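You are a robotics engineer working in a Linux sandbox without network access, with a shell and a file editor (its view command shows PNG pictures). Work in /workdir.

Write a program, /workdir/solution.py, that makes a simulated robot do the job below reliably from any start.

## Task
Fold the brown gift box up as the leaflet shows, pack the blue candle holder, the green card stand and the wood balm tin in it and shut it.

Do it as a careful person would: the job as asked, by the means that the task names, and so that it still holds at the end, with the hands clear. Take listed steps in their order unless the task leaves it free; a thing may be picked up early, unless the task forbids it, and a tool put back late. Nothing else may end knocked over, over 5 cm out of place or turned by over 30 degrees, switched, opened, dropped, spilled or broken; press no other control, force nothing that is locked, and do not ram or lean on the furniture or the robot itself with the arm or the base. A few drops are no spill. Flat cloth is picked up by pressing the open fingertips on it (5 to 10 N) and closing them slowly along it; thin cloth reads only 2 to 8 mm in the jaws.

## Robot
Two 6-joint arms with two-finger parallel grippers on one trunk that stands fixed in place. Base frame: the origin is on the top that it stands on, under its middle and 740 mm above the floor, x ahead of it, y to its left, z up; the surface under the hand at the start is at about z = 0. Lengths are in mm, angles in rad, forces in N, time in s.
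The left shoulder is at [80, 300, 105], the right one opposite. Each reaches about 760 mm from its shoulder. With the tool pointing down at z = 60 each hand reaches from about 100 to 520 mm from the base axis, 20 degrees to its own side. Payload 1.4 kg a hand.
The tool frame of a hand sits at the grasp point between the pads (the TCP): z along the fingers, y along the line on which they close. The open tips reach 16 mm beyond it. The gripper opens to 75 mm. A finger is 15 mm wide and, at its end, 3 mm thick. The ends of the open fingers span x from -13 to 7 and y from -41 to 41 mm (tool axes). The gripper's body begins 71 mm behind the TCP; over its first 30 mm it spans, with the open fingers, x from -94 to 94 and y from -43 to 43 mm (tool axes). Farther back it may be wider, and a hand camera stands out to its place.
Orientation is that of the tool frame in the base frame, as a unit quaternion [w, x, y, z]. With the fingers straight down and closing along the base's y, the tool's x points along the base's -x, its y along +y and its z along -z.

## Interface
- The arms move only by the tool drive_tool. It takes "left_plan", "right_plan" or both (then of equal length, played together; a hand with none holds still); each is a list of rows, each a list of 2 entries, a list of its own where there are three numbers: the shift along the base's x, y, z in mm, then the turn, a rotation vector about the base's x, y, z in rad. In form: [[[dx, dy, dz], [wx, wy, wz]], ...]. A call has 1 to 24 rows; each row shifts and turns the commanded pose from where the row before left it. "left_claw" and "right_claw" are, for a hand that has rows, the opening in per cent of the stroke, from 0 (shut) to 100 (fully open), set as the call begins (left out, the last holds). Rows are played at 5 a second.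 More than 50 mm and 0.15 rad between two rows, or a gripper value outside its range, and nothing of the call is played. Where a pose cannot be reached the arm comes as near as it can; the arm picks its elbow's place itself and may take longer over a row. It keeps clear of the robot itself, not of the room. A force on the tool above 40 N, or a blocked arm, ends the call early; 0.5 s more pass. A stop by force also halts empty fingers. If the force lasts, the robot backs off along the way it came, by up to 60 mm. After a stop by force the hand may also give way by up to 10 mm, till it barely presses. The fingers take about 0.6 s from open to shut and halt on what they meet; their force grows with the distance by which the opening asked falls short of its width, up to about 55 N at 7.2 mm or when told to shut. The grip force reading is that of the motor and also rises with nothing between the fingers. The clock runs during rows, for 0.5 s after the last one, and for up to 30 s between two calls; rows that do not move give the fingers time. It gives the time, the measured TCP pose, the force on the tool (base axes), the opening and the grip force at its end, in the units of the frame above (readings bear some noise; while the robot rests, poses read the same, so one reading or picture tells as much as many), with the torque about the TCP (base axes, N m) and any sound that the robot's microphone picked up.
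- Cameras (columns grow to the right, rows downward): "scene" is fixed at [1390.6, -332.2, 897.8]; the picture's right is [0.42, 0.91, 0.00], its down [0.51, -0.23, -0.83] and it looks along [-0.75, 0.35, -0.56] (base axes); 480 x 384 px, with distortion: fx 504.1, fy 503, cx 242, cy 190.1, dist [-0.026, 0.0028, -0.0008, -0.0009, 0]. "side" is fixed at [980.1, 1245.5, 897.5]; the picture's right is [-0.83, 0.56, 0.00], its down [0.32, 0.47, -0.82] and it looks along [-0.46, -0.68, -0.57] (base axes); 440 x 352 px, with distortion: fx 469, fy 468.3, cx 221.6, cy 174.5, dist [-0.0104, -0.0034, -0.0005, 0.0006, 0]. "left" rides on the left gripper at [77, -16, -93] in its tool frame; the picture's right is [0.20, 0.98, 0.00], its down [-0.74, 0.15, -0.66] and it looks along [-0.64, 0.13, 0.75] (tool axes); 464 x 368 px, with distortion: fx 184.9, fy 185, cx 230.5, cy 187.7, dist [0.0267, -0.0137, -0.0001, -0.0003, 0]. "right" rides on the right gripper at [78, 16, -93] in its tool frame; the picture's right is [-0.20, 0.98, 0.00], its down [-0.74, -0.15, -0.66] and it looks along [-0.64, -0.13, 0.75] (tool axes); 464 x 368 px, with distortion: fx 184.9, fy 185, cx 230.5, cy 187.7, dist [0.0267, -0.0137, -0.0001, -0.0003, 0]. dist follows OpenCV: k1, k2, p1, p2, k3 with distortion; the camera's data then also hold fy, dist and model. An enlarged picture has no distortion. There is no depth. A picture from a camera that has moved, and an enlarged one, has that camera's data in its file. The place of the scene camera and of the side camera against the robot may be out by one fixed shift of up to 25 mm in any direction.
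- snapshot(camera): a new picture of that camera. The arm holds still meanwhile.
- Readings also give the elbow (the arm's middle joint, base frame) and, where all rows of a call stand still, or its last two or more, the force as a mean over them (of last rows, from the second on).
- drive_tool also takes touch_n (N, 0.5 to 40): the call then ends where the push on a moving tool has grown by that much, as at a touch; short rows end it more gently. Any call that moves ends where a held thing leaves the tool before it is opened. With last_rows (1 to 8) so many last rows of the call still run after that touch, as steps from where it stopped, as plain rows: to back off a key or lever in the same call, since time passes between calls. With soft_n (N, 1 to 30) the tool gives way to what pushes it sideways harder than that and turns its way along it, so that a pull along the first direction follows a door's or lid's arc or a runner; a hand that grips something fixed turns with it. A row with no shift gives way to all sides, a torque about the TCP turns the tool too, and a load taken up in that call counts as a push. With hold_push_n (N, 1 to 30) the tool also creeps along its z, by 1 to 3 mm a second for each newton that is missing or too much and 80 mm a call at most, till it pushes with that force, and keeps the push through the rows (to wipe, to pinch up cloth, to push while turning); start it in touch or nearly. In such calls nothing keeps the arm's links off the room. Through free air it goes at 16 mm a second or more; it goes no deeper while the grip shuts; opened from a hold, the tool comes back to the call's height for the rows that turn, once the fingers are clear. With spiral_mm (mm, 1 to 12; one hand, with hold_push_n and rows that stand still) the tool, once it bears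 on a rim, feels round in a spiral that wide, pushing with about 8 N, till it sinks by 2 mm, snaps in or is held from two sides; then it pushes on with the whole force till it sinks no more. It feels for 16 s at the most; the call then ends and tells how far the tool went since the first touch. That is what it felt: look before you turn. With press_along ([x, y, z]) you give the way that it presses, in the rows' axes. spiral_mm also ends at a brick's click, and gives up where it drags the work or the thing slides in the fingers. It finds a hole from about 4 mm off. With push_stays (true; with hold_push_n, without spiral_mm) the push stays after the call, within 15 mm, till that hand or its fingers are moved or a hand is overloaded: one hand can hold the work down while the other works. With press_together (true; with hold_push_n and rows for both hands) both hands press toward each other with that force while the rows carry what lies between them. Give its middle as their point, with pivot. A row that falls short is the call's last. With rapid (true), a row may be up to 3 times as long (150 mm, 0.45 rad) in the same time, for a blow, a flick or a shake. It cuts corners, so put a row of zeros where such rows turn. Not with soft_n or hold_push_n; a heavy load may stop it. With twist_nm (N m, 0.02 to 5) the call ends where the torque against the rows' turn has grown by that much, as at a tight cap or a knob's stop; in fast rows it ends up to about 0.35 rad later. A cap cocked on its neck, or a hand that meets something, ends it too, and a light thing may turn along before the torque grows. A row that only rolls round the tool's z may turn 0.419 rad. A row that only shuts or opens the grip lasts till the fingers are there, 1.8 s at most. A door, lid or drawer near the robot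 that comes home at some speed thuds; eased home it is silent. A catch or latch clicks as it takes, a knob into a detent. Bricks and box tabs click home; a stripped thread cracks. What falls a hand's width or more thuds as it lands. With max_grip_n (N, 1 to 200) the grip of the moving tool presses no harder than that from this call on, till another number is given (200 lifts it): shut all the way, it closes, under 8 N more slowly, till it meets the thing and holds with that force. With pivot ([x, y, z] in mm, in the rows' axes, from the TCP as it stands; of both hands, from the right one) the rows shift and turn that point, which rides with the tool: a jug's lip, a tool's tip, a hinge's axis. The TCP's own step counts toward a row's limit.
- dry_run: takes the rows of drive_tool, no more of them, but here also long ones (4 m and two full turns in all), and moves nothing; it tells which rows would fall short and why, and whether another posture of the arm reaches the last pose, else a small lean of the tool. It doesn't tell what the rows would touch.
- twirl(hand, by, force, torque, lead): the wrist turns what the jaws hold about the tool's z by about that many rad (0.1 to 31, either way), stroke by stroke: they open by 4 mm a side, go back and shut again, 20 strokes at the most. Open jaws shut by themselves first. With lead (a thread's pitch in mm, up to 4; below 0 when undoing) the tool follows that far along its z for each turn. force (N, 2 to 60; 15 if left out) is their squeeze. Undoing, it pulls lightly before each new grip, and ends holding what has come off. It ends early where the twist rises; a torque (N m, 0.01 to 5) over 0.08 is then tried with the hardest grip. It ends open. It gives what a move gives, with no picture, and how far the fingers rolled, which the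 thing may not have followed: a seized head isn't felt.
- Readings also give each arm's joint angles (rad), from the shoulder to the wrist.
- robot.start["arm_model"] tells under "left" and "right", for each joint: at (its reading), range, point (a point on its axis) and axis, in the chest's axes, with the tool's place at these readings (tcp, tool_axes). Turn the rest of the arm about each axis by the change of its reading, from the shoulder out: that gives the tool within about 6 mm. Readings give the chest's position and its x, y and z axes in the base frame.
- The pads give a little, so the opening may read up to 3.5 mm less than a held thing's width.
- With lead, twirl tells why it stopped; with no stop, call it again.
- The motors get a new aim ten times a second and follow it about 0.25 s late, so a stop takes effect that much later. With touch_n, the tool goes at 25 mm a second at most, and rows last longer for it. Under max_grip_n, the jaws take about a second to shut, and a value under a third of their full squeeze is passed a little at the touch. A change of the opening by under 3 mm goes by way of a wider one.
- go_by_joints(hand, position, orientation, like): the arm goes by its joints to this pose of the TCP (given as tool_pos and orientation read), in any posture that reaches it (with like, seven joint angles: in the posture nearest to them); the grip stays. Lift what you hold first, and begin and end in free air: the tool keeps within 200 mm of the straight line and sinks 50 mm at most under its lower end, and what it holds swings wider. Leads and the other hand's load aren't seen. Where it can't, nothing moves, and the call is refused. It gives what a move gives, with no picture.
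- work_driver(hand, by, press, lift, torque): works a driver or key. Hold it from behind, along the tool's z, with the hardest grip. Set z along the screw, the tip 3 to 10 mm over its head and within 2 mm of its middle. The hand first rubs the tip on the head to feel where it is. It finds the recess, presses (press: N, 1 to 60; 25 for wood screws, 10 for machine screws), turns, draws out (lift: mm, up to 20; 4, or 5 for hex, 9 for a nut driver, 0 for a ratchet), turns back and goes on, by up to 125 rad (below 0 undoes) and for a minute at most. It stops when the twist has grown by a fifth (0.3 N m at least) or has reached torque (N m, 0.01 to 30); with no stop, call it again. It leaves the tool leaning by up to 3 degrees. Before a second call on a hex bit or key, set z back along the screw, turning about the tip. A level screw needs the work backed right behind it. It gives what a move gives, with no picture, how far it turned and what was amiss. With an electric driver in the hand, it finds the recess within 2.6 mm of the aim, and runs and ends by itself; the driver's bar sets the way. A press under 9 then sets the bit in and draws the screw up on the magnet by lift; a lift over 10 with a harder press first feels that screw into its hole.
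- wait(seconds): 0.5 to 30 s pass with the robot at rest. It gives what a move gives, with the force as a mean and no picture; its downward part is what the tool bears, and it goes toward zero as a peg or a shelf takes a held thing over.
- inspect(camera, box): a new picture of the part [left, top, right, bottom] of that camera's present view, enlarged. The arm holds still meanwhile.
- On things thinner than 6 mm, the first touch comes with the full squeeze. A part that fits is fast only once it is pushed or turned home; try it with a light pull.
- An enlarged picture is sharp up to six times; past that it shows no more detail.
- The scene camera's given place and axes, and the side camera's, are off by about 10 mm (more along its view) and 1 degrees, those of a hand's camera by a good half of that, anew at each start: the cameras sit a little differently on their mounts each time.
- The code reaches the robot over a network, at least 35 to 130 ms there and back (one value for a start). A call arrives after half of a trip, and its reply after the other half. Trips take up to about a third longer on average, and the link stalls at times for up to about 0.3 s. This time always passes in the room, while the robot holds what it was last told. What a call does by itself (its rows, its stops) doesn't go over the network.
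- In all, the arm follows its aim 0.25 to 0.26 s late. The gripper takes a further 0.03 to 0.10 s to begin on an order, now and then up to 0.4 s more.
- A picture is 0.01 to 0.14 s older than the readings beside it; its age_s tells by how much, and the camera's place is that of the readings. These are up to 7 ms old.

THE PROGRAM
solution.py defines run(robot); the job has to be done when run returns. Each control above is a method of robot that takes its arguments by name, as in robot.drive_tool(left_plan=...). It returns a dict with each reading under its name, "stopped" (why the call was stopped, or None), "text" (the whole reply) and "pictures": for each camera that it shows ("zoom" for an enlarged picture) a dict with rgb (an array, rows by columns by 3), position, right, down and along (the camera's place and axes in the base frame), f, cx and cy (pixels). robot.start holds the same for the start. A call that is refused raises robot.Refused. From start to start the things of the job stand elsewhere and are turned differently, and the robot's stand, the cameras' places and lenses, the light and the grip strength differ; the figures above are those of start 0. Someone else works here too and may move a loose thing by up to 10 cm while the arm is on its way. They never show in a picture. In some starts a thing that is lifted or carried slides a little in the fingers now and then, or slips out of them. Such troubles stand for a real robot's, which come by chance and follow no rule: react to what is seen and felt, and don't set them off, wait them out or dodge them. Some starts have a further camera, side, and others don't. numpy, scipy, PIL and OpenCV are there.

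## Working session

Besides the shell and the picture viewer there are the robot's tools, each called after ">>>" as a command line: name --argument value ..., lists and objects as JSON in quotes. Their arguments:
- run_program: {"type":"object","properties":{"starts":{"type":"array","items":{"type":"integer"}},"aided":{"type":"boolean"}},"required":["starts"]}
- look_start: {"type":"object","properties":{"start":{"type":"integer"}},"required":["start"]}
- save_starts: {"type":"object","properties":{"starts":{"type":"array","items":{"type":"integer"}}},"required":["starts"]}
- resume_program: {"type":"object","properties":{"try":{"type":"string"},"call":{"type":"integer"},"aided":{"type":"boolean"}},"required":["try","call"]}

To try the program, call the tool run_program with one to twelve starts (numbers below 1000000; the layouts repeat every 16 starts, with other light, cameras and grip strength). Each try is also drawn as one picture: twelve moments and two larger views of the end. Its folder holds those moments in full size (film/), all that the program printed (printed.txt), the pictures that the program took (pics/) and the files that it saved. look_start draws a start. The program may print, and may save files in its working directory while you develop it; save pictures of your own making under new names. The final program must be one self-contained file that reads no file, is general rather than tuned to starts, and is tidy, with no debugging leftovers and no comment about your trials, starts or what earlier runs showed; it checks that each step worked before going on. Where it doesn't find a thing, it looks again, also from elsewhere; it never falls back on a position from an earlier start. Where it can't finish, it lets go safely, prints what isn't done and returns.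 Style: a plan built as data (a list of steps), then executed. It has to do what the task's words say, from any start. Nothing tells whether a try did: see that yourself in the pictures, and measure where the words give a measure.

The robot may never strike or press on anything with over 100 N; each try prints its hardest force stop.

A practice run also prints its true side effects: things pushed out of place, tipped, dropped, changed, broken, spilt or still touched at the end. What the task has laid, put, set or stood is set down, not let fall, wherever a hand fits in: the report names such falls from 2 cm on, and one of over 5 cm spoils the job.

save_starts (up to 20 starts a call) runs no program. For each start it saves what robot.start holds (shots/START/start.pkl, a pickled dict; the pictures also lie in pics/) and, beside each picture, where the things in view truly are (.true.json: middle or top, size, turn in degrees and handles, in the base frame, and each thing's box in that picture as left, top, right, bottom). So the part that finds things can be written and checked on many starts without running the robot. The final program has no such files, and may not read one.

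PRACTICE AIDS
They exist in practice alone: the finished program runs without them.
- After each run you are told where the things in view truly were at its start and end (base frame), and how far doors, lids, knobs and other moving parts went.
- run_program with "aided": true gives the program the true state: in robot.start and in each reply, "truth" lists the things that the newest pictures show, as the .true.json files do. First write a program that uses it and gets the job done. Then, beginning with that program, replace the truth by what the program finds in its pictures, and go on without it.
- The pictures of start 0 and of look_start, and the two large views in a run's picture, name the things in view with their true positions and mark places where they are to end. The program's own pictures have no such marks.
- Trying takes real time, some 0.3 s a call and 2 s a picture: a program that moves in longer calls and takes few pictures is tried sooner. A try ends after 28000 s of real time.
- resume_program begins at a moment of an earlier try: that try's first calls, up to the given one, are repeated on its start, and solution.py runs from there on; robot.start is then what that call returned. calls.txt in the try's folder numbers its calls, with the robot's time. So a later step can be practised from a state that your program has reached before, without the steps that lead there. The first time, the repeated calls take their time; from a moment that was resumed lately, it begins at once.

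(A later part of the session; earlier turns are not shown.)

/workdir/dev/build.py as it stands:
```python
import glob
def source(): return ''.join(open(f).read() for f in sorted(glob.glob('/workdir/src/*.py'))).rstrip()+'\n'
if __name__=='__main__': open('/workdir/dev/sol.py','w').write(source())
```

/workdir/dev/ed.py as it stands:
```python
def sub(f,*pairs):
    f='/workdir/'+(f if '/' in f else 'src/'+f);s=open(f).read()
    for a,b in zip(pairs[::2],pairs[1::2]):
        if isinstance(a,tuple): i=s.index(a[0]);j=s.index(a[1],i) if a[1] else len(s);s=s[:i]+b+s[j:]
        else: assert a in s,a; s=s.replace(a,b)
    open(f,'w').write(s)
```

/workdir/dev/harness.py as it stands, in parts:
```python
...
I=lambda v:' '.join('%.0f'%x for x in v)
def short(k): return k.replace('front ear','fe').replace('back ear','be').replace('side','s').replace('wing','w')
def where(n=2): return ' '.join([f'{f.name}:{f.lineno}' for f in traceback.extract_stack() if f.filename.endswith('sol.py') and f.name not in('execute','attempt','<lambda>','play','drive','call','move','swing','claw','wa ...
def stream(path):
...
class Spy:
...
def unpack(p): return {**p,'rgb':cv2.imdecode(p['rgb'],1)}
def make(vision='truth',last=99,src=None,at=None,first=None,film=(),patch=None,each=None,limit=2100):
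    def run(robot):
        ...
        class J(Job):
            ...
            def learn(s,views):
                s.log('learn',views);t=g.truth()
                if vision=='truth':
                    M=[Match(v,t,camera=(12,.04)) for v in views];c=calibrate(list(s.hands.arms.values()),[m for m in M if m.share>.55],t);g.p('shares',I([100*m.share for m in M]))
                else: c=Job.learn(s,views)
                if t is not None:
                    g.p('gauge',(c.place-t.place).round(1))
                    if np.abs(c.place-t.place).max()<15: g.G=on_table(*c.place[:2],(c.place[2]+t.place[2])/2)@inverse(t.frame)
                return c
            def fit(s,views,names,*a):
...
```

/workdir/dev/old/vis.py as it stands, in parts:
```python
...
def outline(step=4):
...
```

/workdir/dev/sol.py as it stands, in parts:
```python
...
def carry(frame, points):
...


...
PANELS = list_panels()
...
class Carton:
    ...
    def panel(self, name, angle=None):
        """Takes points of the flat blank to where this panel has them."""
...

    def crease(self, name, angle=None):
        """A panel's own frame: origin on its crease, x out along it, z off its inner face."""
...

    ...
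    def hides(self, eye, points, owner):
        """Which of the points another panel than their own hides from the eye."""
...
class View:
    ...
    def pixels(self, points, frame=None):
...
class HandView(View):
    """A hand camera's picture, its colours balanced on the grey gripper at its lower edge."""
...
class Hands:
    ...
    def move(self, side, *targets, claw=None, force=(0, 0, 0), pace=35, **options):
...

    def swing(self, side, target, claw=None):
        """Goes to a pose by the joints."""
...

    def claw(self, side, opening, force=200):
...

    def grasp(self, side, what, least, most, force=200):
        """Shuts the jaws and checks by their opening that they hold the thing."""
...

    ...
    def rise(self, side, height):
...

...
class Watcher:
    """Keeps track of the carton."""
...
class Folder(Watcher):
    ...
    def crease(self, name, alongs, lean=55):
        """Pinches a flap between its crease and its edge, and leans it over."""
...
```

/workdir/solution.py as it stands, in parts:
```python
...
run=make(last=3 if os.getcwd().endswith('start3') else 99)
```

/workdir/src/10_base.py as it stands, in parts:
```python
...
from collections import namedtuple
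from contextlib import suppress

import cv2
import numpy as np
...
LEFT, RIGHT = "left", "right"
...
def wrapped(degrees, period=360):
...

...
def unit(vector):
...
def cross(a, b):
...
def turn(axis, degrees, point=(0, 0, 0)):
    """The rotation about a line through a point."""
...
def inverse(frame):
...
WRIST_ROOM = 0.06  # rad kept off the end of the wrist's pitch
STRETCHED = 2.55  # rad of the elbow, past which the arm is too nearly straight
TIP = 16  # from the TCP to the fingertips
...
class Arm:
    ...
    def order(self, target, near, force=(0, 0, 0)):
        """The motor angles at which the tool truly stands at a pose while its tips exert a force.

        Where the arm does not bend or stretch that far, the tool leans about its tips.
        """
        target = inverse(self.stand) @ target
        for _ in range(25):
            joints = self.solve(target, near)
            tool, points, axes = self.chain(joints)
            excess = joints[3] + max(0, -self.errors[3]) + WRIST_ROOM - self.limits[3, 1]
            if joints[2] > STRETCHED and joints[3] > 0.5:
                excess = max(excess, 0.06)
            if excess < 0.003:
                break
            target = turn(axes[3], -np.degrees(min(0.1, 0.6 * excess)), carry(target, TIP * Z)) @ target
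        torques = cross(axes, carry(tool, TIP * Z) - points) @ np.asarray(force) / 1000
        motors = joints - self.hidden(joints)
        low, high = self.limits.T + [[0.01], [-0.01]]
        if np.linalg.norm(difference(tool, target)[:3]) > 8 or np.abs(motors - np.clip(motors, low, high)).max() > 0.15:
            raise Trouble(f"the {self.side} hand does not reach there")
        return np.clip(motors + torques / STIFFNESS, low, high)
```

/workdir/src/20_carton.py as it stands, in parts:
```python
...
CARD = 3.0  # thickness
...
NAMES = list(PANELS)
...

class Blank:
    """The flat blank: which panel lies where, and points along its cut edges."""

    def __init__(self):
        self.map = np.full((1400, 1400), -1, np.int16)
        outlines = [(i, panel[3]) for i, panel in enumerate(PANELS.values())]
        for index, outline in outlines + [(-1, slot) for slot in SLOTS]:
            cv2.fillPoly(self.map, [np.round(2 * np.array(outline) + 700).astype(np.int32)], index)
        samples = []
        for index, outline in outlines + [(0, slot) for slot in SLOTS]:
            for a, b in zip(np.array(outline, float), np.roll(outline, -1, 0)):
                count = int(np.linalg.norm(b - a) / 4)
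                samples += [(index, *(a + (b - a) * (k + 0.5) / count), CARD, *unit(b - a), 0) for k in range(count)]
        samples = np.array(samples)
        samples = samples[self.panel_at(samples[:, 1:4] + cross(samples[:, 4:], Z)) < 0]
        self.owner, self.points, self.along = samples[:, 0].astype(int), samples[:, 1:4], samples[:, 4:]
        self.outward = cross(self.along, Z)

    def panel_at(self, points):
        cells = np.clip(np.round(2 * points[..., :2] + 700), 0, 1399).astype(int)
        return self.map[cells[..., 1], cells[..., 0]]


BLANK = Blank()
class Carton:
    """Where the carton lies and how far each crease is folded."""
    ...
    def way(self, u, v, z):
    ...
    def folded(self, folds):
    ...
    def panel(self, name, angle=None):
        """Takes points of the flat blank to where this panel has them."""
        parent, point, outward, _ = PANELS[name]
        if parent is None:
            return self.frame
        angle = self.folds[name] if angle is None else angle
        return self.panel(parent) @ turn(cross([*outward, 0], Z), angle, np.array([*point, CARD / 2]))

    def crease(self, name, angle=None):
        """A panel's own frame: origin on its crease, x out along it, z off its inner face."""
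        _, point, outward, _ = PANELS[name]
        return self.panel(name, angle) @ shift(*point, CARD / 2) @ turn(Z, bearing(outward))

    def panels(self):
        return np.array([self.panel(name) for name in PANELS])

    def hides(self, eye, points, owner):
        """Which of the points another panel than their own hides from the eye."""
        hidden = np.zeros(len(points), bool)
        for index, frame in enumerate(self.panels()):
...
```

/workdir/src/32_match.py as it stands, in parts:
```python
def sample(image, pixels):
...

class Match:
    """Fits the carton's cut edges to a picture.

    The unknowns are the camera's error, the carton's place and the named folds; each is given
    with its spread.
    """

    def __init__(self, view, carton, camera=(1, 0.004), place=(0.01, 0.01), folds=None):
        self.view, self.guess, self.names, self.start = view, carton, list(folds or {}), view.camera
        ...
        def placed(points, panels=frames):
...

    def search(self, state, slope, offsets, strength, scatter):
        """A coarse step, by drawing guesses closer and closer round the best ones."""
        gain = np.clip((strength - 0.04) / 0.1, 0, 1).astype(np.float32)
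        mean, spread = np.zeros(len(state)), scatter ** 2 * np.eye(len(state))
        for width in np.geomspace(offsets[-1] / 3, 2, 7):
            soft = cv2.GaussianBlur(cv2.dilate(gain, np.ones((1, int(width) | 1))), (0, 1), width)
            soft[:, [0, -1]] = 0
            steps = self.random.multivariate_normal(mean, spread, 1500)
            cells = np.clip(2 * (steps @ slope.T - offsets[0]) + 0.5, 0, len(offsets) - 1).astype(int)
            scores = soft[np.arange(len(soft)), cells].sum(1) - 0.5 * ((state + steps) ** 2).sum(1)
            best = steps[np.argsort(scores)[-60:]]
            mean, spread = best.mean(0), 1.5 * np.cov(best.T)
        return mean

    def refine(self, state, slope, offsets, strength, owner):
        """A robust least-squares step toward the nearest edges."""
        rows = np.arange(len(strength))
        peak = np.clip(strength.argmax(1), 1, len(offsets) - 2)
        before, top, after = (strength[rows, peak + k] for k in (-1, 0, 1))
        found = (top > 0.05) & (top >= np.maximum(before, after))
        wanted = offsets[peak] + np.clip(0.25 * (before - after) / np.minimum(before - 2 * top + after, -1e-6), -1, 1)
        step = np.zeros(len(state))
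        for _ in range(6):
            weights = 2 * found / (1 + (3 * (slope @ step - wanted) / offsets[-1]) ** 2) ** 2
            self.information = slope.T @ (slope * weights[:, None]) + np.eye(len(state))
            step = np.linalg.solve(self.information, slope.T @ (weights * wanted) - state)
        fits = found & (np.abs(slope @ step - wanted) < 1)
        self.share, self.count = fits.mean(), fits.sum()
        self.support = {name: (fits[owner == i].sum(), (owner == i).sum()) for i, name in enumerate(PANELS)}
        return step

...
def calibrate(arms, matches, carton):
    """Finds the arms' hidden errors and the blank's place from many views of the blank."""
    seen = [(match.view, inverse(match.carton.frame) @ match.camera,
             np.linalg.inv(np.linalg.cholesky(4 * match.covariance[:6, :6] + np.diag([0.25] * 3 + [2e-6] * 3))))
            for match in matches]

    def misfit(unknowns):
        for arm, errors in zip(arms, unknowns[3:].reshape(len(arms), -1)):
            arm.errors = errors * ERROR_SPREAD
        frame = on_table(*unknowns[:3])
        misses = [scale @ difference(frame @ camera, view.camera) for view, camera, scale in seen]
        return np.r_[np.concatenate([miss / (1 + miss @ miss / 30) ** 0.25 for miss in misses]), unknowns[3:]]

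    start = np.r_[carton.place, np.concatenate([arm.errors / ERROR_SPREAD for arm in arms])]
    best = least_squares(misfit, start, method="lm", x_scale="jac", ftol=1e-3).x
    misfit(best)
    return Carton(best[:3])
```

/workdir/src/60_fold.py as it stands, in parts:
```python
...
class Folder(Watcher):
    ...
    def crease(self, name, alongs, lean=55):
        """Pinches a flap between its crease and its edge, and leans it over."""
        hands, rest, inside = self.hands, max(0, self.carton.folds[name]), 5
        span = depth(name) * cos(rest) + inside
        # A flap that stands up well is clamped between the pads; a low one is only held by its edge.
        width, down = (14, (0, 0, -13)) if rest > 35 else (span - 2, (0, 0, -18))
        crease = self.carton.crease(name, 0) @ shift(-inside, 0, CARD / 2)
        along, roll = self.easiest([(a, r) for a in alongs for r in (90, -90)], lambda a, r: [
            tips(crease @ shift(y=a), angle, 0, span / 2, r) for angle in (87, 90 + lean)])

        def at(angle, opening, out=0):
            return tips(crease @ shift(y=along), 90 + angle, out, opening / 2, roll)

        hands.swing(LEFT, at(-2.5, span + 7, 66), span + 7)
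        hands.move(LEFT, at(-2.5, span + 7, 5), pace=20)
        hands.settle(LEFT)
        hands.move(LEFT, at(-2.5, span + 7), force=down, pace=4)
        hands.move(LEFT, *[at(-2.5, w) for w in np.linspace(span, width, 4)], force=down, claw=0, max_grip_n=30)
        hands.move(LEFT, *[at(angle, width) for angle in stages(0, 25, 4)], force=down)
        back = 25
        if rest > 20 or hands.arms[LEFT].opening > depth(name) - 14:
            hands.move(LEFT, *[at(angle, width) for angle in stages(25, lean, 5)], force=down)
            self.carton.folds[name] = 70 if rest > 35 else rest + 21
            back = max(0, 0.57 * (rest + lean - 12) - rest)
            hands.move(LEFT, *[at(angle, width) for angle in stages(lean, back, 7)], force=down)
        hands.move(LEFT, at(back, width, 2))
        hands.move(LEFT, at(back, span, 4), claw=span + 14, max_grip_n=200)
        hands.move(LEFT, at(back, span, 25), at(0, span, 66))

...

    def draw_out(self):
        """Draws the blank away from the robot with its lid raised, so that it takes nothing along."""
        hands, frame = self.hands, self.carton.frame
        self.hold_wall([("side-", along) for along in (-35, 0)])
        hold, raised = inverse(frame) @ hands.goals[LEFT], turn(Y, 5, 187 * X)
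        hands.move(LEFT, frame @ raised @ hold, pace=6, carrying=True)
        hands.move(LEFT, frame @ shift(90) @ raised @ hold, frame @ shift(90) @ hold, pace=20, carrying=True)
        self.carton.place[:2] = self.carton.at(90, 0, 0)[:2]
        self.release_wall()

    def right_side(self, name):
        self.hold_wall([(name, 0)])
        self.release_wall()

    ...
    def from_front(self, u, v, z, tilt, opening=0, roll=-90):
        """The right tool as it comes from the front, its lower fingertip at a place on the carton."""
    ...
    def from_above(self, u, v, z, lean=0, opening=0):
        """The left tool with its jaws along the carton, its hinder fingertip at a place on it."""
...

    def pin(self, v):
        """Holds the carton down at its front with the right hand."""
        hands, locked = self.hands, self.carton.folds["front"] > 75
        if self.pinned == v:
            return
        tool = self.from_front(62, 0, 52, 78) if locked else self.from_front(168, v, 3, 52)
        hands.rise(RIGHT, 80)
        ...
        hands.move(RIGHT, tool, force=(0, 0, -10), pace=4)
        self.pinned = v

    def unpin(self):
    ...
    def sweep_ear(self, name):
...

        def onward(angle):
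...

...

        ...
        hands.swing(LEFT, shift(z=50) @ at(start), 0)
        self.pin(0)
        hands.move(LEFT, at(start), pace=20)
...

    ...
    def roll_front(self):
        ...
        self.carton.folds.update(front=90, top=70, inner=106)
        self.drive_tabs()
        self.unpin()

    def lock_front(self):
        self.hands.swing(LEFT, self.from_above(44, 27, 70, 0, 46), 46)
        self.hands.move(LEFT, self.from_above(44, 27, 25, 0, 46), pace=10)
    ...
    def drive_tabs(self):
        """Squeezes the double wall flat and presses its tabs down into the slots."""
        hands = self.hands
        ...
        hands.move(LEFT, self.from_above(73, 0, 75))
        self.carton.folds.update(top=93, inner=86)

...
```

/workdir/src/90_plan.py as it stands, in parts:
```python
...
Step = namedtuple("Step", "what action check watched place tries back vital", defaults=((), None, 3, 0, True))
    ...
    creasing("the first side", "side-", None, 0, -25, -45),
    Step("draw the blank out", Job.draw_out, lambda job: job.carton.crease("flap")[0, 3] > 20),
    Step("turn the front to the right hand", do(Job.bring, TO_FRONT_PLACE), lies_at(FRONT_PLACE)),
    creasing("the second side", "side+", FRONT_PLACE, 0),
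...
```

```bash
cd /workdir && python3 - <<'E'
import sys; sys.path.insert(0,'dev')
from ed import sub
sub('10_base.py','STRETCHED = 2.55  # rad of the elbow, past which','STRETCHED = 0.3  # rad of the elbow, under which','joints[2] > STRETCHED and','joints[2] < STRETCHED and')
sub('60_fold.py','(span - 2, (0, 0, -18))','(span - 2, (0, 0, -16))',
('    def pin(self, v):','        self.pinned = v'),'''    def pin(self, v, force=10):
        """Holds the carton down at its front with the right hand."""
        hands = self.hands
        u, z, tilt = (62, 52, 78) if self.carton.folds["front"] > 75 else (168, 3, 52)
        if self.pinned != v:
            hands.rise(RIGHT, 80)
            hands.swing(RIGHT, self.from_front(max(u, 140), v, 80, tilt), 0)
            hands.move(RIGHT, self.from_front(u, v, z + 10, tilt), pace=20)
        hands.move(RIGHT, self.from_front(u, v, z, tilt) if self.pinned != v else hands.goals[RIGHT],
                   force=(0, 0, -force), pace=5)
''',
'self.pin(0)','self.pin(-45)',
'''        self.drive_tabs()
        self.unpin()

    def lock_front(self):
''','''        self.drive_tabs()

    def lock_front(self):
        self.unpin()
''',
('        """Squeezes the double wall flat','        self.carton.folds.update(top=93'),
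'''        """The left jaws squeeze the double wall flat while the right hand presses its tabs into the slots."""
        hands = self.hands
        hands.move(LEFT, self.from_above(54, 27, 8, 0, 31), claw=31, force=(0, 0, -2), pace=5)
        hands.move(LEFT, self.from_above(77, 27, 7, 0, 10), claw=0, pace=4)
        hands.grasp(LEFT, "double wall", 6, 16)
        self.pin(-45, 19)
        hands.claw(LEFT, 0, 9)
        hands.claw(LEFT, 40)
        hands.move(LEFT, self.from_above(62, 27, 76, 0, 40), self.from_above(0, 27, 90, 10, 40))
        self.pin(-45)
''')
E
python3 dev/build.py && python3 dev/fake.py 5 99 1 | grep -v "^24"; python3 - <<'E'
import glob,cv2,numpy as np
fs=sorted(glob.glob('/workdir/runs/065_start3/film/*.png'));im=[cv2.imread(f) for f in fs];H,W=im[0].shape[:2];print(fs[-3:])
cv2.imwrite('/workdir/pics/m0.png',np.hstack([cv2.resize(im[k][int(.5*H):int(.92*H),70:int(.48*W)],None,fx=2.4,fy=2.4,interpolation=cv2.INTER_CUBIC) for k in (-2,-1)]))
E
./f 065_start3 142 153
```

```text
10 turn_ear:939 gap 30 finger body
12 roll_front:1016 gap 12 body body
12 roll_front:1017 gap -1 body body
12 roll_front:1018 gap -7 body body
12 roll_front:1019 gap 15 body body
12 roll_front:1024 drive_tabs:1038 pin:879 swing:628 gap 25 body finger
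12 roll_front:1024 drive_tabs:1038 pin:880 gap 15 body body
12 roll_front:1024 drive_tabs:1038 pin:881 gap 15 body body
12 roll_front:1024 drive_tabs:1039 claw:631 gap 16 body body
12 roll_front:1024 drive_tabs:1040 claw:631 gap 16 body body
12 roll_front:1024 drive_tabs:1041 gap 24 body body
13 lock_front:1027 unpin:887 park:648 swing:628 gap 11 finger finger
13 lock_front:1030 drive_tabs:1038 pin:879 swing:628 gap 30 body finger
13 lock_front:1030 drive_tabs:1038 pin:880 gap 16 body body
13 lock_front:1030 drive_tabs:1038 pin:881 gap 16 body body
13 lock_front:1030 drive_tabs:1039 claw:631 gap 16 body body
13 lock_front:1030 drive_tabs:1040 claw:631 gap 16 body body
13 lock_front:1030 drive_tabs:1041 gap 25 body body
14 sweep_ear:961 swing:628 left room 2 z 90 [ 83.  90. -27.]
18 look:728 swing:628 leaflet 27 stalk
19 crease:786 swing:628 left room -2 z 83 [ 82.  89. -64.]
20 raise_back:1061 slide:830 left room -7 z 31 [77. 72. -5.]
20 raise_back:1066 near {'side-/stalk': 3}

 5 751 s 459 calls 82 pictures
['/workdir/runs/065_start3/film/09_177s.png', '/workdir/runs/065_start3/film/10_202s.png', '/workdir/runs/065_start3/film/11_229s.png']
143 :843 :811 L -2 1 1 F -1 2 1 o44 | 282 252 6 
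144 :843 :812 L -2 1 1 F -0 -1 0 o44 | 282 252 6 
145 :843 :813 L -2 -2 1 F -0 -3 4 o2 | 282 250 6 s-=91
146 :843 :814 L -2 -2 1 F 1 -2 4 o2 | 282 250 6 
147 :843 :815 L -2 -1 0 F 0 -1 0 o2 | 282 250 6 
148 :845 L 2 1 -0 F -2 2 -1 o2 | 287 254 6 t5 back=-3 front=2 lid=-2 s-=86
149 :846 L -1 1 0 F 3 -2 3 o2 | 373 264 6 back=0 lid=0 s-=90
150 :848 :818 L -1 1 1 F 3 -1 4 o2 | 373 264 6 
151 :848 :819 L -1 1 2 F 1 1 -1 o34 | 372 265 6 s-=70
152 :848 :820 L -1 1 -1 F 0 -1 -2 o34 | 372 265 6 s-=67
```

View /workdir/pics/m0.png

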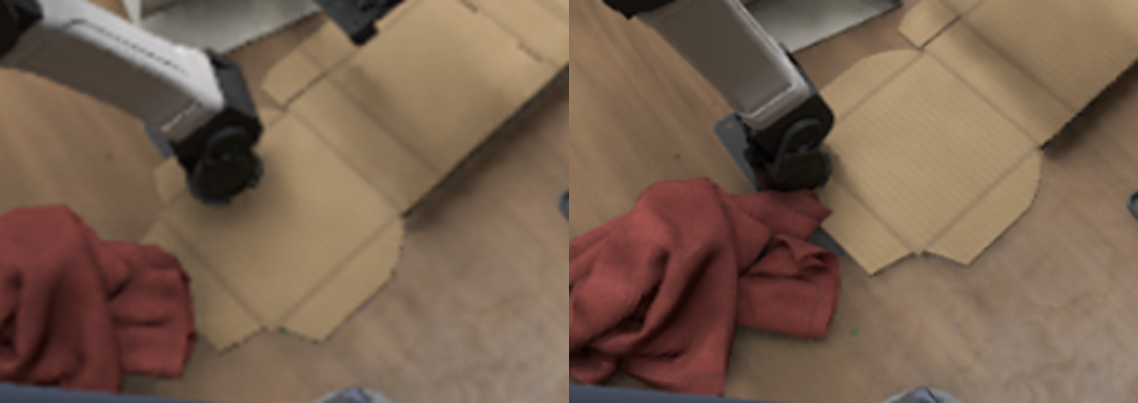

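```bash
cd /workdir && python3 - <<'E'
import sys; sys.path.insert(0,'dev')
from ed import sub
sub('60_fold.py',('    def draw_out','    def right_side'),'')
sub('90_plan.py',('    Step("draw the blank','    Step("turn the front to'),'')
E
python3 dev/build.py; cat > dev/data.py <<'E'
import sys,glob; sys.path.insert(0,'/workdir/dev')
from harness import *
np.set_printoptions(suppress=True,linewidth=170,precision=1)
def records(pat,kind='fit'):
    for d in sorted(glob.glob(f'/workdir/runs/{pat}')):
        for r in stream(d+'/data.pkl'):
            if r['kind']==kind: r['run']=d[14:].replace('start','');yield r
def views(r):
    out=[]
    for side,pic,q,arms in r['views']:
        for h,(j,o) in arms.items(): r['arms'][h].joints=j;r['arms'][h].opening=o
        v=HandView(unpack(pic),r['arms'][side]);out.append(v)
    return out
def overlay(v,c,cam=None,s=1.5,col=(0,255,0),im=None):
    cam=v.camera if cam is None else cam
    if im is None: im=cv2.resize(v.rgb.astype(np.uint8),None,fx=s,fy=s,interpolation=cv2.INTER_CUBIC)
    if c:
      for i,(n,p) in enumerate(PANELS.items()):
        o=np.c_[p[3],[1.5]*len(p[3])];P=carry(c.panel(n),np.concatenate([np.linspace(a,b,2+int(np.linalg.norm(a-b)/12)) for a,b in zip(o,np.roll(o,-1,0))]))
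        for x,y in((v.pixels(P,cam)+.5)*s-.5)[~c.hides(cam[:3,3],P,np.full(len(P),i))]: 
            if 0<=x<im.shape[1]-1 and 0<=y<im.shape[0]-1: im[round(y),round(x)]=col
    return im
def save(ims,cols=3,f='m0'):
    ims=ims+[0*ims[0]]*(-len(ims)%cols);cv2.imwrite(f'/workdir/pics/{f}.png',np.vstack([np.hstack(ims[i:i+cols]) for i in range(0,len(ims),cols)])[...,::-1])
def label(im,t): im=np.ascontiguousarray(im);cv2.putText(im,t,(3,14),0,.5,(255,255,0),1);return im
E
python3 - <<'E'
import sys; sys.path.insert(0,'/workdir/dev')
from data import *
R=list(records('065_start8'));print([(i,r['step'],r['where'][:9]) for i,r in enumerate(R)])
ims=[]
for i in (1,4,7,11,13,20):
    r=R[i];ims+=[label(overlay(v,None,s=1)[:260],f"{i} s{r['step']}") for v in views(r)]
save(ims,4)
E
```

```text
[(0, 0, 'look:732'), (1, 1, 'look:732'), (2, 1, 'look:732'), (3, 3, 'look:732'), (4, 4, 'look:732'), (5, 4, 'look:732'), (6, 5, 'look:732'), (7, 6, 'look:732'), (8, 7, 'look:732'), (9, 8, 'look:732'), (10, 9, 'look:732'), (11, 10, 'look:732'), (12, 12, 'roll_fron'), (13, 12, 'look:732'), (14, 14, 'look:732'), (15, 14, 'look:732'), (16, 15, 'look:732'), (17, 16, 'look:732'), (18, 17, 'look:732'), (19, 17, 'look:732'), (20, 18, 'look:732'), (21, 18, 'look:732'), (22, 18, 'look:732'), (23, 18, 'look:732'), (24, 19, 'look:732'), (25, 19, 'look:732'), (26, 19, 'look:732'), (27, 20, 'look:732'), (28, 21, 'look:732'), (29, 22, 'look:732'), (30, 23, 'look:732'), (31, 24, 'shut:1173'), (32, 24, 'shut:1175'), (33, 24, 'shut:1179'), (34, 24, 'shut:1186'), (35, 24, 'look:732')]
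```

View /workdir/pics/m0.png

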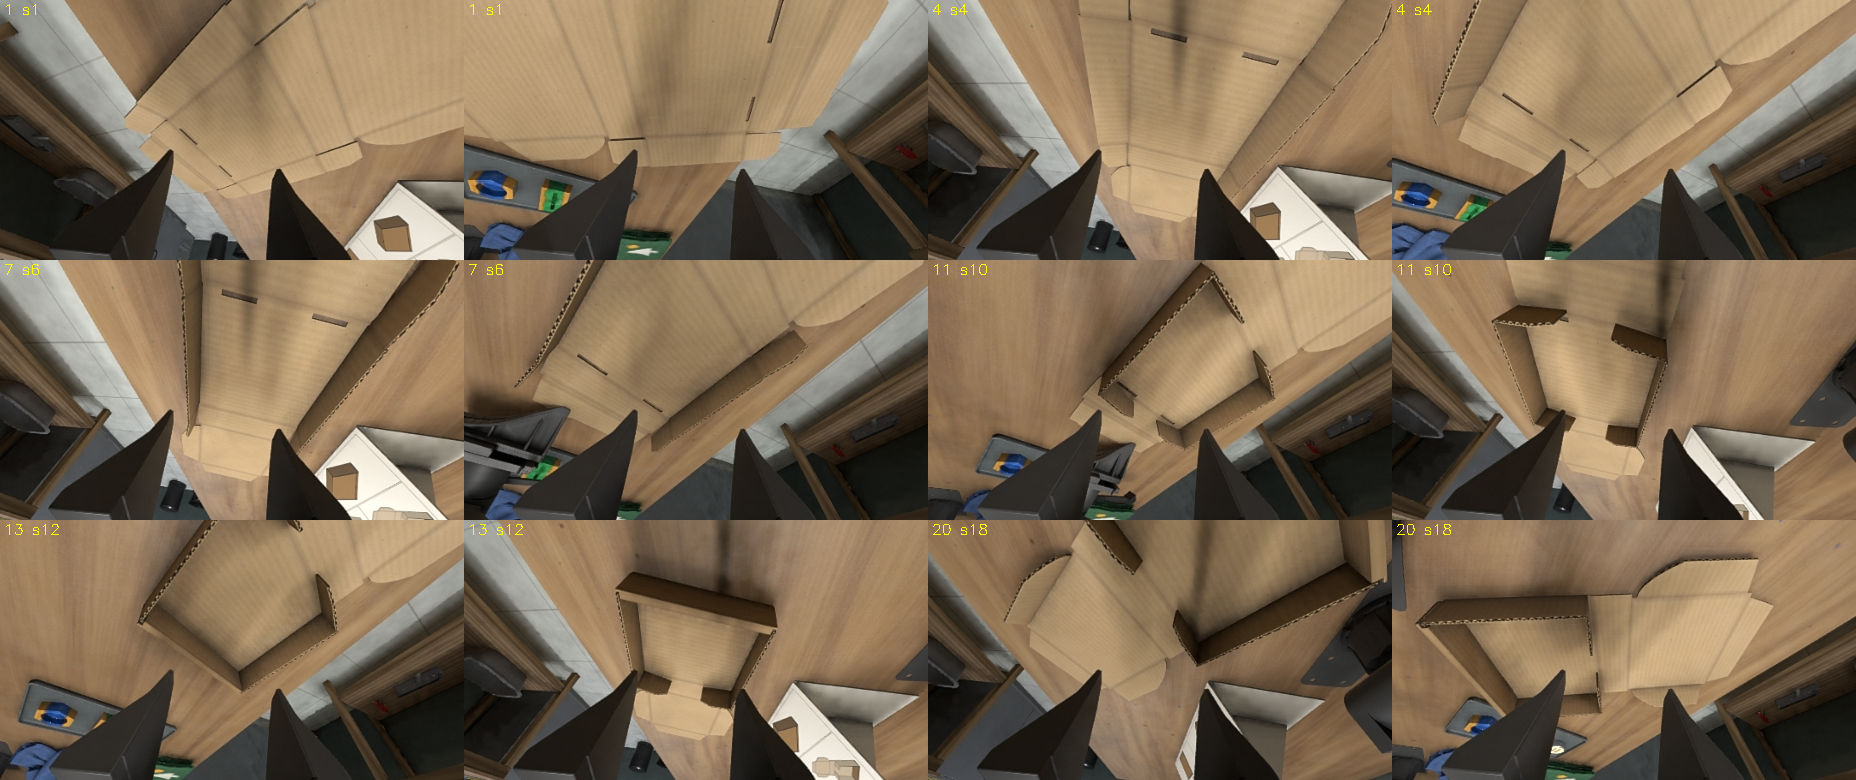

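```bash
cd /workdir && cp -r src src_old_ctx8 && python3 - <<'E'
import sys; sys.path.insert(0,'dev')
from ed import sub
sub('20_carton.py',
'"""The flat blank: which panel lies where, and points along its cut edges."""','"""The flat blank: which panel lies where, and points along the edges of the panels."""',
('        samples = samples[self.panel_at','    def panel_at'),'''        beyond = self.panel_at(samples[:, 1:4] + cross(samples[:, 4:], Z))
        kept = (beyond < 0) | (np.arange(len(beyond)) % 2 == 0)
        self.owner, self.points, self.along = samples[kept, 0].astype(int), samples[kept, 1:4], samples[kept, 4:]
        self.outward = cross(self.along, Z)
        self.cut = beyond[kept] < 0
        self.crease = np.where(self.cut, 0, np.maximum(self.owner, beyond[kept]))

''',
'class Blank:','''def carried_by(name):
    """The numbers of a panel and of all that hang on it."""
    return [NAMES.index(name)] + [i for child in PANELS if PANELS[child][0] == name for i in carried_by(child)]


class Blank:''',
('    def panels(self):',None),'''    def panels(self):
        frames = {"floor": self.frame}
        for name in NAMES[1:]:
            frames[name] = frames[PANELS[name][0]] @ bend(name, self.folds[name])
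        return np.array(list(frames.values()))
''',
('        parent, point, outward, _ = PANELS[name]\n        if parent is None','    def crease'),'''        if name == "floor":
            return self.frame
        return self.panel(PANELS[name][0]) @ bend(name, self.folds[name] if angle is None else angle)

''',
'def carried_by','''@lru_cache(maxsize=256)
def bend(name, angle):
    _, point, outward, _ = PANELS[name]
    return turn(cross([*outward, 0], Z), angle, np.array([*point, CARD / 2]))


def carried_by''')
sub('10_base.py','from contextlib import suppress\n','from contextlib import suppress\nfrom functools import lru_cache\n')
sub('32_match.py',
('class Match:','    def search(self, state'),'''def placed(panels, owner, points):
    return np.einsum("nij,nj->ni", panels[owner, :3, :3], points) + panels[owner, :3, 3]


def in_panels(panels, points):
    """Points in the frame of each panel."""
    return (points - panels[:, None, :3, 3]) @ panels[:, :3, :3]


class Outline:
    """The points on the cut edges and folded creases of some panels that a picture should show."""

    def __init__(self, view, camera, carton, numbers=range(len(PANELS))):
        panels, bent = carton.panels(), np.array([carton.folds[name] for name in PANELS])[BLANK.crease]
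        picked = np.flatnonzero(np.isin(BLANK.owner, numbers) & (BLANK.cut | (bent > 22)))
        owner, outward, cut = BLANK.owner[picked], BLANK.outward[picked], BLANK.cut[picked]
        eyes = in_panels(panels, camera[:3, 3])
        eye = eyes[owner, 0]
        fillet = CARD / 2 * np.tan(np.radians(np.minimum(bent[picked, None], 120) / 2))
        flat = BLANK.points[picked] - np.where(eye[:, 2:] > CARD / 2, fillet * outward, CARD * Z)
        points = placed(panels, owner, flat)
        pixels, ahead, beyond = (view.pixels(placed(panels, owner, flat + step), camera)
                                 for step in (0, BLANK.along[picked], outward))
        across = unit(ahead - pixels)[:, ::-1] * [1, -1]
        across *= np.sign(((beyond - pixels) * across).sum(1, keepdims=True))
        darker_beyond = cut & ((points[:, 2] < 5) & (eye[:, 2] > 0) | ((unit(eye - flat) * outward).sum(1) > 0.4))
        seen = sample(view.clear, pixels[None])[0] > 0.5
        rays = in_panels(panels, points) - eyes
        for face in (0, CARD):
            part = (face - eyes[..., 2]) / (rays[..., 2] + 1e-9)
            met = BLANK.panel_at(eyes + part[..., None] * rays)
            seen &= ~((met == np.arange(len(met))[:, None]) & (met != owner) & (part > 0) & (part < 0.995)).any(0)
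        self.view, self.owner, self.flat, self.darker_beyond = view, owner[seen], flat[seen], darker_beyond[seen]
        self.pixels, self.across = pixels[seen], across[seen]

    def moved(self, camera, panels):
        """How far each point moves across its edge with another camera and other panels."""
        return ((self.view.pixels(placed(panels, self.owner, self.flat), camera) - self.pixels) * self.across).sum(1)

    def contrast(self, reach):
        """The step in tone at every half pixel across the edge, up to a reach to either side."""
        offsets = np.arange(-reach - 1, reach + 1.01, 0.5)
        if not len(self.owner):
            return np.zeros((0, len(offsets) - 4))
        line = self.pixels[:, None] + offsets[:, None] * self.across[:, None]
        along = self.across[:, None, ::-1] * [1.5, -1.5]
        tone = sum(sample(self.view.tone, line + k * along) for k in (-1, 0, 1)) / 3
        step = (tone[:, :-4] - tone[:, 4:]) * sample(self.view.clear, line)[:, 2:-2]
        return np.where(self.darker_beyond[:, None], step, np.abs(step))

    def evidence(self):
        return (np.tanh(self.contrast(1.5).max(1).clip(0) / 0.22) - 0.45).sum()


class Match:
    """Fits the carton's edges to pictures.

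    The unknowns are the cameras' errors, the carton's place and the named folds; each is given
    with its spread. The share is that of the edge points in sight for which an edge is found.
    """

    def __init__(self, views, carton, camera=(0.8, 0.003), place=(0.01, 0.01), folds=(), reaches=(36, 14, 4, 2.5, 2)):
        self.guess, self.names, self.starts = carton, folds, [view.camera for view in views]
        self.spread = np.r_[np.tile(np.repeat(camera, 3), len(views)), place[0], place, [4] * len(folds)]
        self.random = np.random.default_rng(0)
        state, self.share, self.count = np.zeros(len(self.spread)), 0.0, 0
        for reach in reaches:
            cameras, carton = self.scene(state)
            outlines = [Outline(view, camera, carton) for view, camera in zip(views, cameras)]
            strength = np.concatenate([outline.contrast(reach) for outline in outlines])
            if len(strength) < 20:
                break
            slope = np.array([self.moved(outlines, state + nudge) for nudge in np.eye(len(state)) / 100]).T * 100
            step = self.search if reach > 5 else self.refine
            state = state + step(state, slope, np.arange(-reach, reach + 0.01, 0.5), strength)
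        self.cameras, self.carton = self.scene(state)

    def scene(self, state):
        errors, place, folds = np.split(state * self.spread, 6 * len(self.starts) + np.array([0, 3]))
        carton = Carton(self.guess.place + place, self.guess.folds)
        for name, angle in zip(self.names, folds):
            carton.folds[name] += angle
        return list(map(advance, self.starts, errors.reshape(-1, 6))), carton

    def moved(self, outlines, state):
        cameras, carton = self.scene(state)
        panels = carton.panels()
        return np.concatenate([outline.moved(camera, panels) for outline, camera in zip(outlines, cameras)])

''',
'def search(self, state, slope, offsets, strength, scatter)','def search(self, state, slope, offsets, strength)',
'scatter ** 2 * np.eye','(offsets[-1] / 36) ** 2 * np.eye',
'def refine(self, state, slope, offsets, strength, owner)','def refine(self, state, slope, offsets, strength)',
('        self.support =','        return step'),'',
'(match.view, inverse(match.carton.frame) @ match.camera,','(view, inverse(match.carton.frame) @ match.cameras[0],',
'            for match in matches]','            for view, match in matches]')
sub('dev/harness.py','M=[Match(v,t,camera=(12,.04)) for v in views];c=calibrate(list(s.hands.arms.values()),[m for m in M if m.share>.55],t)','M=[Match([v],t,camera=(12,.04)) for v in views];c=calibrate(list(s.hands.arms.values()),[(v,m) for v,m in zip(views,M) if m.share>.55],t)')
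open('src/34_measure.py','w').write('''def measure(views, guess, loose, watched):
    """The carton near a guess: its loose folds may have changed a little, the watched ones in any way."""
    match = Match(views, guess, place=(12, 4), reaches=(36, 14, 4, 2.5))
    if match.share < 0.3:
        return match
    carton = match.carton
    for name in loose:
        def evidence(angle):
            return sum(Outline(view, camera, carton.folded({name: angle}), carried_by(name)).evidence()
                       for view, camera in zip(views, match.cameras)) - abs(angle - guess.folds[name]) / 30

        angles = guess.folds[name] + 3.5 * (np.arange(-35, 36) if name in watched else np.arange(-8, 9))
        carton.folds[name] = max([guess.folds[name], *angles[(angles > -15) & (angles < 115)]], key=evidence)
    return Match(views, carton, place=(3, 1), folds=loose, reaches=(4, 2.5, 2))
''')
E
python3 dev/build.py; cat > dev/evalfit.py <<'E'
from data import *
RIGID=['front','top','inner','side+','side-','front ear+','front ear-']
def one(r):
    V=views(r);p=r['prior'];t=r['truth'];names=r['args'][0];locked=t.folds['front']>85 and t.folds['top']>80 and 80<t.folds['inner']<100
    if locked: p=p.folded(dict.fromkeys(RIGID,89.5))
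    if hasattr(Watcher,'fit'):
        w=Watcher.__new__(Watcher);w.carton=p;w.hands=type('H',(),{'clicks':2*locked});return V,w.fit(V,names)
    loose=[n for n in NAMES[1:] if (abs(p.folds[n])>3 or n in names or 'ear' in n and p.folds[PANELS[n][0]]>75) and not(locked and n in RIGID)]
    return V,measure(V,p,loose,names)
if __name__=='__main__':
    E=[];t0=time.time()
    for pat in sys.argv[1].split(','):
      for r in records(pat):
        if 'shut' in r['where'] or r['run'].endswith('_3') and r['n']>600: continue
        V,m=one(r);t=r['truth'];e=m.carton.place-t.place;e[2]=wrapped(e[2]);pe=r['prior'].place-t.place;pe[2]=wrapped(pe[2])
        d={k:m.carton.folds[k]-t.folds[k] for k in t.folds};bad=' '.join(f"{short(k)}:{r['prior'].folds[k]:.0f}>{m.carton.folds[k]:.0f}/{t.folds[k]:.0f}" for k in d if abs(d[k])>(6 if k not in('top','inner') else 200))
        E.append([*e,m.share,max([d[k] for k in r['args'][0] if k!='inner']+[0],key=abs)])
        if bad or np.abs(e/[3.5,3.5,1.5]).max()>1 or m.share<.6: print(r['run'],r['n'],r['step'],e,'pr',I(pe),f'{m.share:.2f} {m.count}',bad,flush=True)
    E=np.array(E);E[:,3]*=100;print(len(E),(time.time()-t0)/len(E));print(np.percentile(E,[2,10,50,90,98],axis=0).T)
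E
cd dev; python3 evalfit.py '065*[89]' > /tmp/a & python3 evalfit.py '065*[236]' > /tmp/b; wait; cat /tmp/a /tmp/b
```

```text
065_8 191 5 [-1.9 -2.1 -0.3] pr -2 -1 0 0.70 563 s-:85>73/85 fe-:-0>-0/-8 be-:0>-2/-8
065_8 206 6 [-1.3 -0.8  0.4] pr 1 -1 0 0.69 510 be+:-1>0/-8 s-:85>116/85
065_8 221 7 [-1.9 -0.3  0.2] pr -1 -3 -1 0.78 518 be-:-8>0/-8
065_8 236 8 [-1.  -1.8  0.7] pr -3 1 2 0.63 483 s-:85>112/85
065_8 251 9 [-0.7 -0.1  0.7] pr 0 0 0 0.71 567 fe+:82>101/82
065_8 271 10 [-0.5 -1.5 -0.2] pr 0 -1 -1 0.61 540 fe+:82>94/82 be+:83>89/83
065_8 393 16 [-1.8 -1.3  0.3] pr 0 -4 -0 0.69 479 be+:91>97/91
065_8 582 20 [-2.  -0.2  0.7] pr 0 5 -0 0.67 672 flap:66>59/66
065_8 651 23 [-0.8 -1.9  0.7] pr 0 0 0 0.65 590 flap:66>57/66
065_8 710 24 [-1.5 -3.8  0.1] pr 2 7 3 0.60 302 flap:90>70/90 w+:90>94/103 be-:92>80/92 w-:87>104/88
065_9 192 5 [-2.  -0.1  0.3] pr -5 -2 0 0.67 528 s-:85>71/84
065_9 211 6 [-1.8 -0.2  0.9] pr 2 2 4 0.80 563 be-:-6>11/-6
065_9 229 6 [-1.8 -0.9  0.7] pr -1 -1 0 0.68 494 s+:85>68/85 fe+:0>-1/-8 be+:0>1/-8 be-:-6>9/-6
065_9 259 8 [-2.4 -0.3  0.9] pr -2 2 1 0.66 504 be-:-6>10/-6
065_9 274 9 [-0.6  1.6  0.4] pr -1 1 0 0.61 508 fe+:84>100/84 s-:84>68/84
065_9 294 10 [-0.9  0.6  0.9] pr -1 -4 0 0.55 470 be+:82>89/82
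065_9 356 12 [0.1 3.6 1.4] pr 25 0 4 0.45 353 front:90>110/53 s+:86>102/87 fe+:84>107/85 be+:82>54/65 fe-:84>97/85 be-:84>75/68
065_9 372 7 [-2.1  0.1  0.6] pr 1 -2 2 0.53 377 fe-:85>98/85
065_9 390 7 [-2.5 -0.2  0.5] pr -4 10 -4 0.67 502 fe-:85>99/85
065_9 405 9 [-0.7  0.3  0.8] pr 1 3 2 0.60 515 fe+:85>99/85 s-:87>69/86 fe-:85>94/85
065_9 425 12 [-1.4  0.1  0.7] pr 1 0 1 0.62 548 fe-:85>93/85
065_9 462 12 [-1.1  0.7  0.7] pr 2 -3 0 0.63 529 fe-:85>94/84
065_9 481 12 [-1.8 -0.3  0.8] pr 1 -3 1 0.59 539 fe-:84>99/84
065_9 519 12 [-2.6 -0.8  1. ] pr 0 -7 0 0.58 521 fe-:84>100/84
54 0.9113091362847222
[[ -2.5  -2.1  -1.4  -0.5   0. ]
 [ -2.1  -1.7  -0.5   0.9   1.7]
 [ -0.3  -0.    0.5   0.9   1.2]
 [ 53.2  60.   67.7  82.3  92.5]
 [-13.7  -2.9  -0.3   1.1   3.8]]
065_12 191 5 [-3.2  0.1 -0.5] pr -1 1 0 0.75 417 s-:85>73/85 fe-:-0>3/-6
065_12 206 6 [-1.4 -1.7 -0.6] pr 2 -2 -1 0.63 402 s+:85>71/86 fe+:-1>-1/-8 be+:-1>2/-8 s-:85>115/85
065_12 236 8 [-1.5 -1.9 -0.1] pr -4 1 1 0.63 496 s-:85>111/85
065_12 251 9 [-0.4  0.1 -0.1] pr 0 0 0 0.64 426 fe+:83>102/83 s-:85>68/85 fe-:-6>12/-6 be-:85>2/84
065_12 270 10 [-0.5  0.  -0.1] pr 0 0 0 0.60 434 s-:85>74/85 fe-:85>2/85
065_12 332 12 [-0.3 -0.3 -0.2] pr 1 -5 0 0.54 374 s+:86>69/88 fe+:82>107/90 be+:82>76/65 fe-:84>81/90
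065_12 353 13 [-0.7 -0.7  0. ] pr 0 -3 0 0.55 370 s+:88>113/88 be+:65>74/65 fe-:90>79/90
065_12 374 13 [-0.6 -0.7 -0.4] pr -1 -4 0 0.55 379 fe-:90>81/90
065_12 390 13 [-1.1 -0.8 -0.4] pr 2 -2 -0 0.63 467 s+:88>114/89 be+:65>76/65 fe-:90>82/90
065_12 411 13 [-1.2 -0.1 -0.1] pr 0 -2 0 0.55 393 fe-:90>80/90
065_6 223 5 [-3.6  0.3  1. ] pr -5 2 2 0.69 580 s-:85>70/84 be-:0>2/-6
065_6 238 6 [-2.4  0.3  1.2] pr 3 -2 -1 0.69 525 s+:85>70/86 fe+:-1>-1/-8 be+:-1>1/-8 s-:84>91/84
065_6 253 7 [-2.6 -0.7  0.7] pr 0 -1 -1 0.78 564 fe+:-8>-1/-8
065_6 268 8 [-3.  -0.5  0.7] pr -5 3 2 0.67 521 s-:84>114/84 be-:-6>6/-6
065_6 283 9 [-1.3  0.8  0.4] pr 0 0 0 0.68 566 fe+:83>100/83
065_6 302 10 [-1.4  0.2  0.5] pr -1 -1 0 0.55 513 s-:84>75/85
065_6 404 15 [-1.3  0.1  0.8] pr 2 -1 -1 0.65 537 be+:90>97/90
065_6 441 17 [-0.7 -3.2  0.8] pr 2 -2 -1 0.59 496 
065_6 531 19 [-0.5 -0.6  1. ] pr 4 3 0 0.73 721 flap:21>32/25
065_6 571 20 [-2.  -1.   0.6] pr 5 2 1 0.64 667 flap:72>65/72 w-:66>73/66
065_6 594 21 [-0.9 -0.2  0.7] pr 0 0 0 0.58 541 
065_6 617 22 [-1.7 -0.3  0.5] pr 0 0 0 0.60 551 
065_6 697 24 [ 66.5 128.   28.2] pr 73 113 30 0.13 58 back:90>90/60 lid:65>65/36 w+:172>172/103 w-:87>87/66
55 0.8842517852783203
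[[ -3.2  -2.7  -1.4  -0.3   0.2]
 [ -1.9  -1.7  -0.3   0.8   1.6]
 [ -0.5  -0.3   0.5   1.    1.3]
 [ 53.9  56.6  68.5  89.9  94.1]
 [-76.7  -8.7  -0.4   1.7   7.5]]
```

```bash
cd /workdir/dev && cat > showfit.py <<'E'
from evalfit import *
def show(v,c,cam,centre,half=(110,75),s=4):
    x,y=v.pixels(centre,cam);x0=int(np.clip(x-half[0],0,v.rgb.shape[1]-2*half[0]));y0=int(np.clip(y-half[1],0,v.rgb.shape[0]-2*half[1]))
    im=cv2.resize(v.rgb[y0:y0+2*half[1],x0:x0+2*half[0]].astype(np.uint8),None,fx=s,fy=s,interpolation=cv2.INTER_CUBIC)
    for k,col in c:
        o=Outline(v,cam,k)
        for p in o.pixels: cv2.circle(im,tuple(np.round((p-[x0,y0]+.5)*s-.5).astype(int).tolist()),1,col,-1)
    return im
if __name__=='__main__':
  ims=[]
  for a in sys.argv[1:]:
    run,n,*name=a.split(':');r=[r for r in records(run.replace('_','_start')) if r['n']==int(n)][0];V,m=one(r);t=r['truth']
    ims+=[show(v,[(Carton(m.carton.place,t.folds),(0,255,0)),(m.carton,(255,0,255))][::-1],cam,carry(t.crease(name[0]),(20,0,0)) if name else t.at(-40,0,30),*(((100,55),4) if name else ((200,110),2))) for v,cam in zip(V,m.cameras)]
  save(ims,2)
E
python3 showfit.py 065_8:206:side- "065_8:251:front ear+"
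```

```text
(no output)
```

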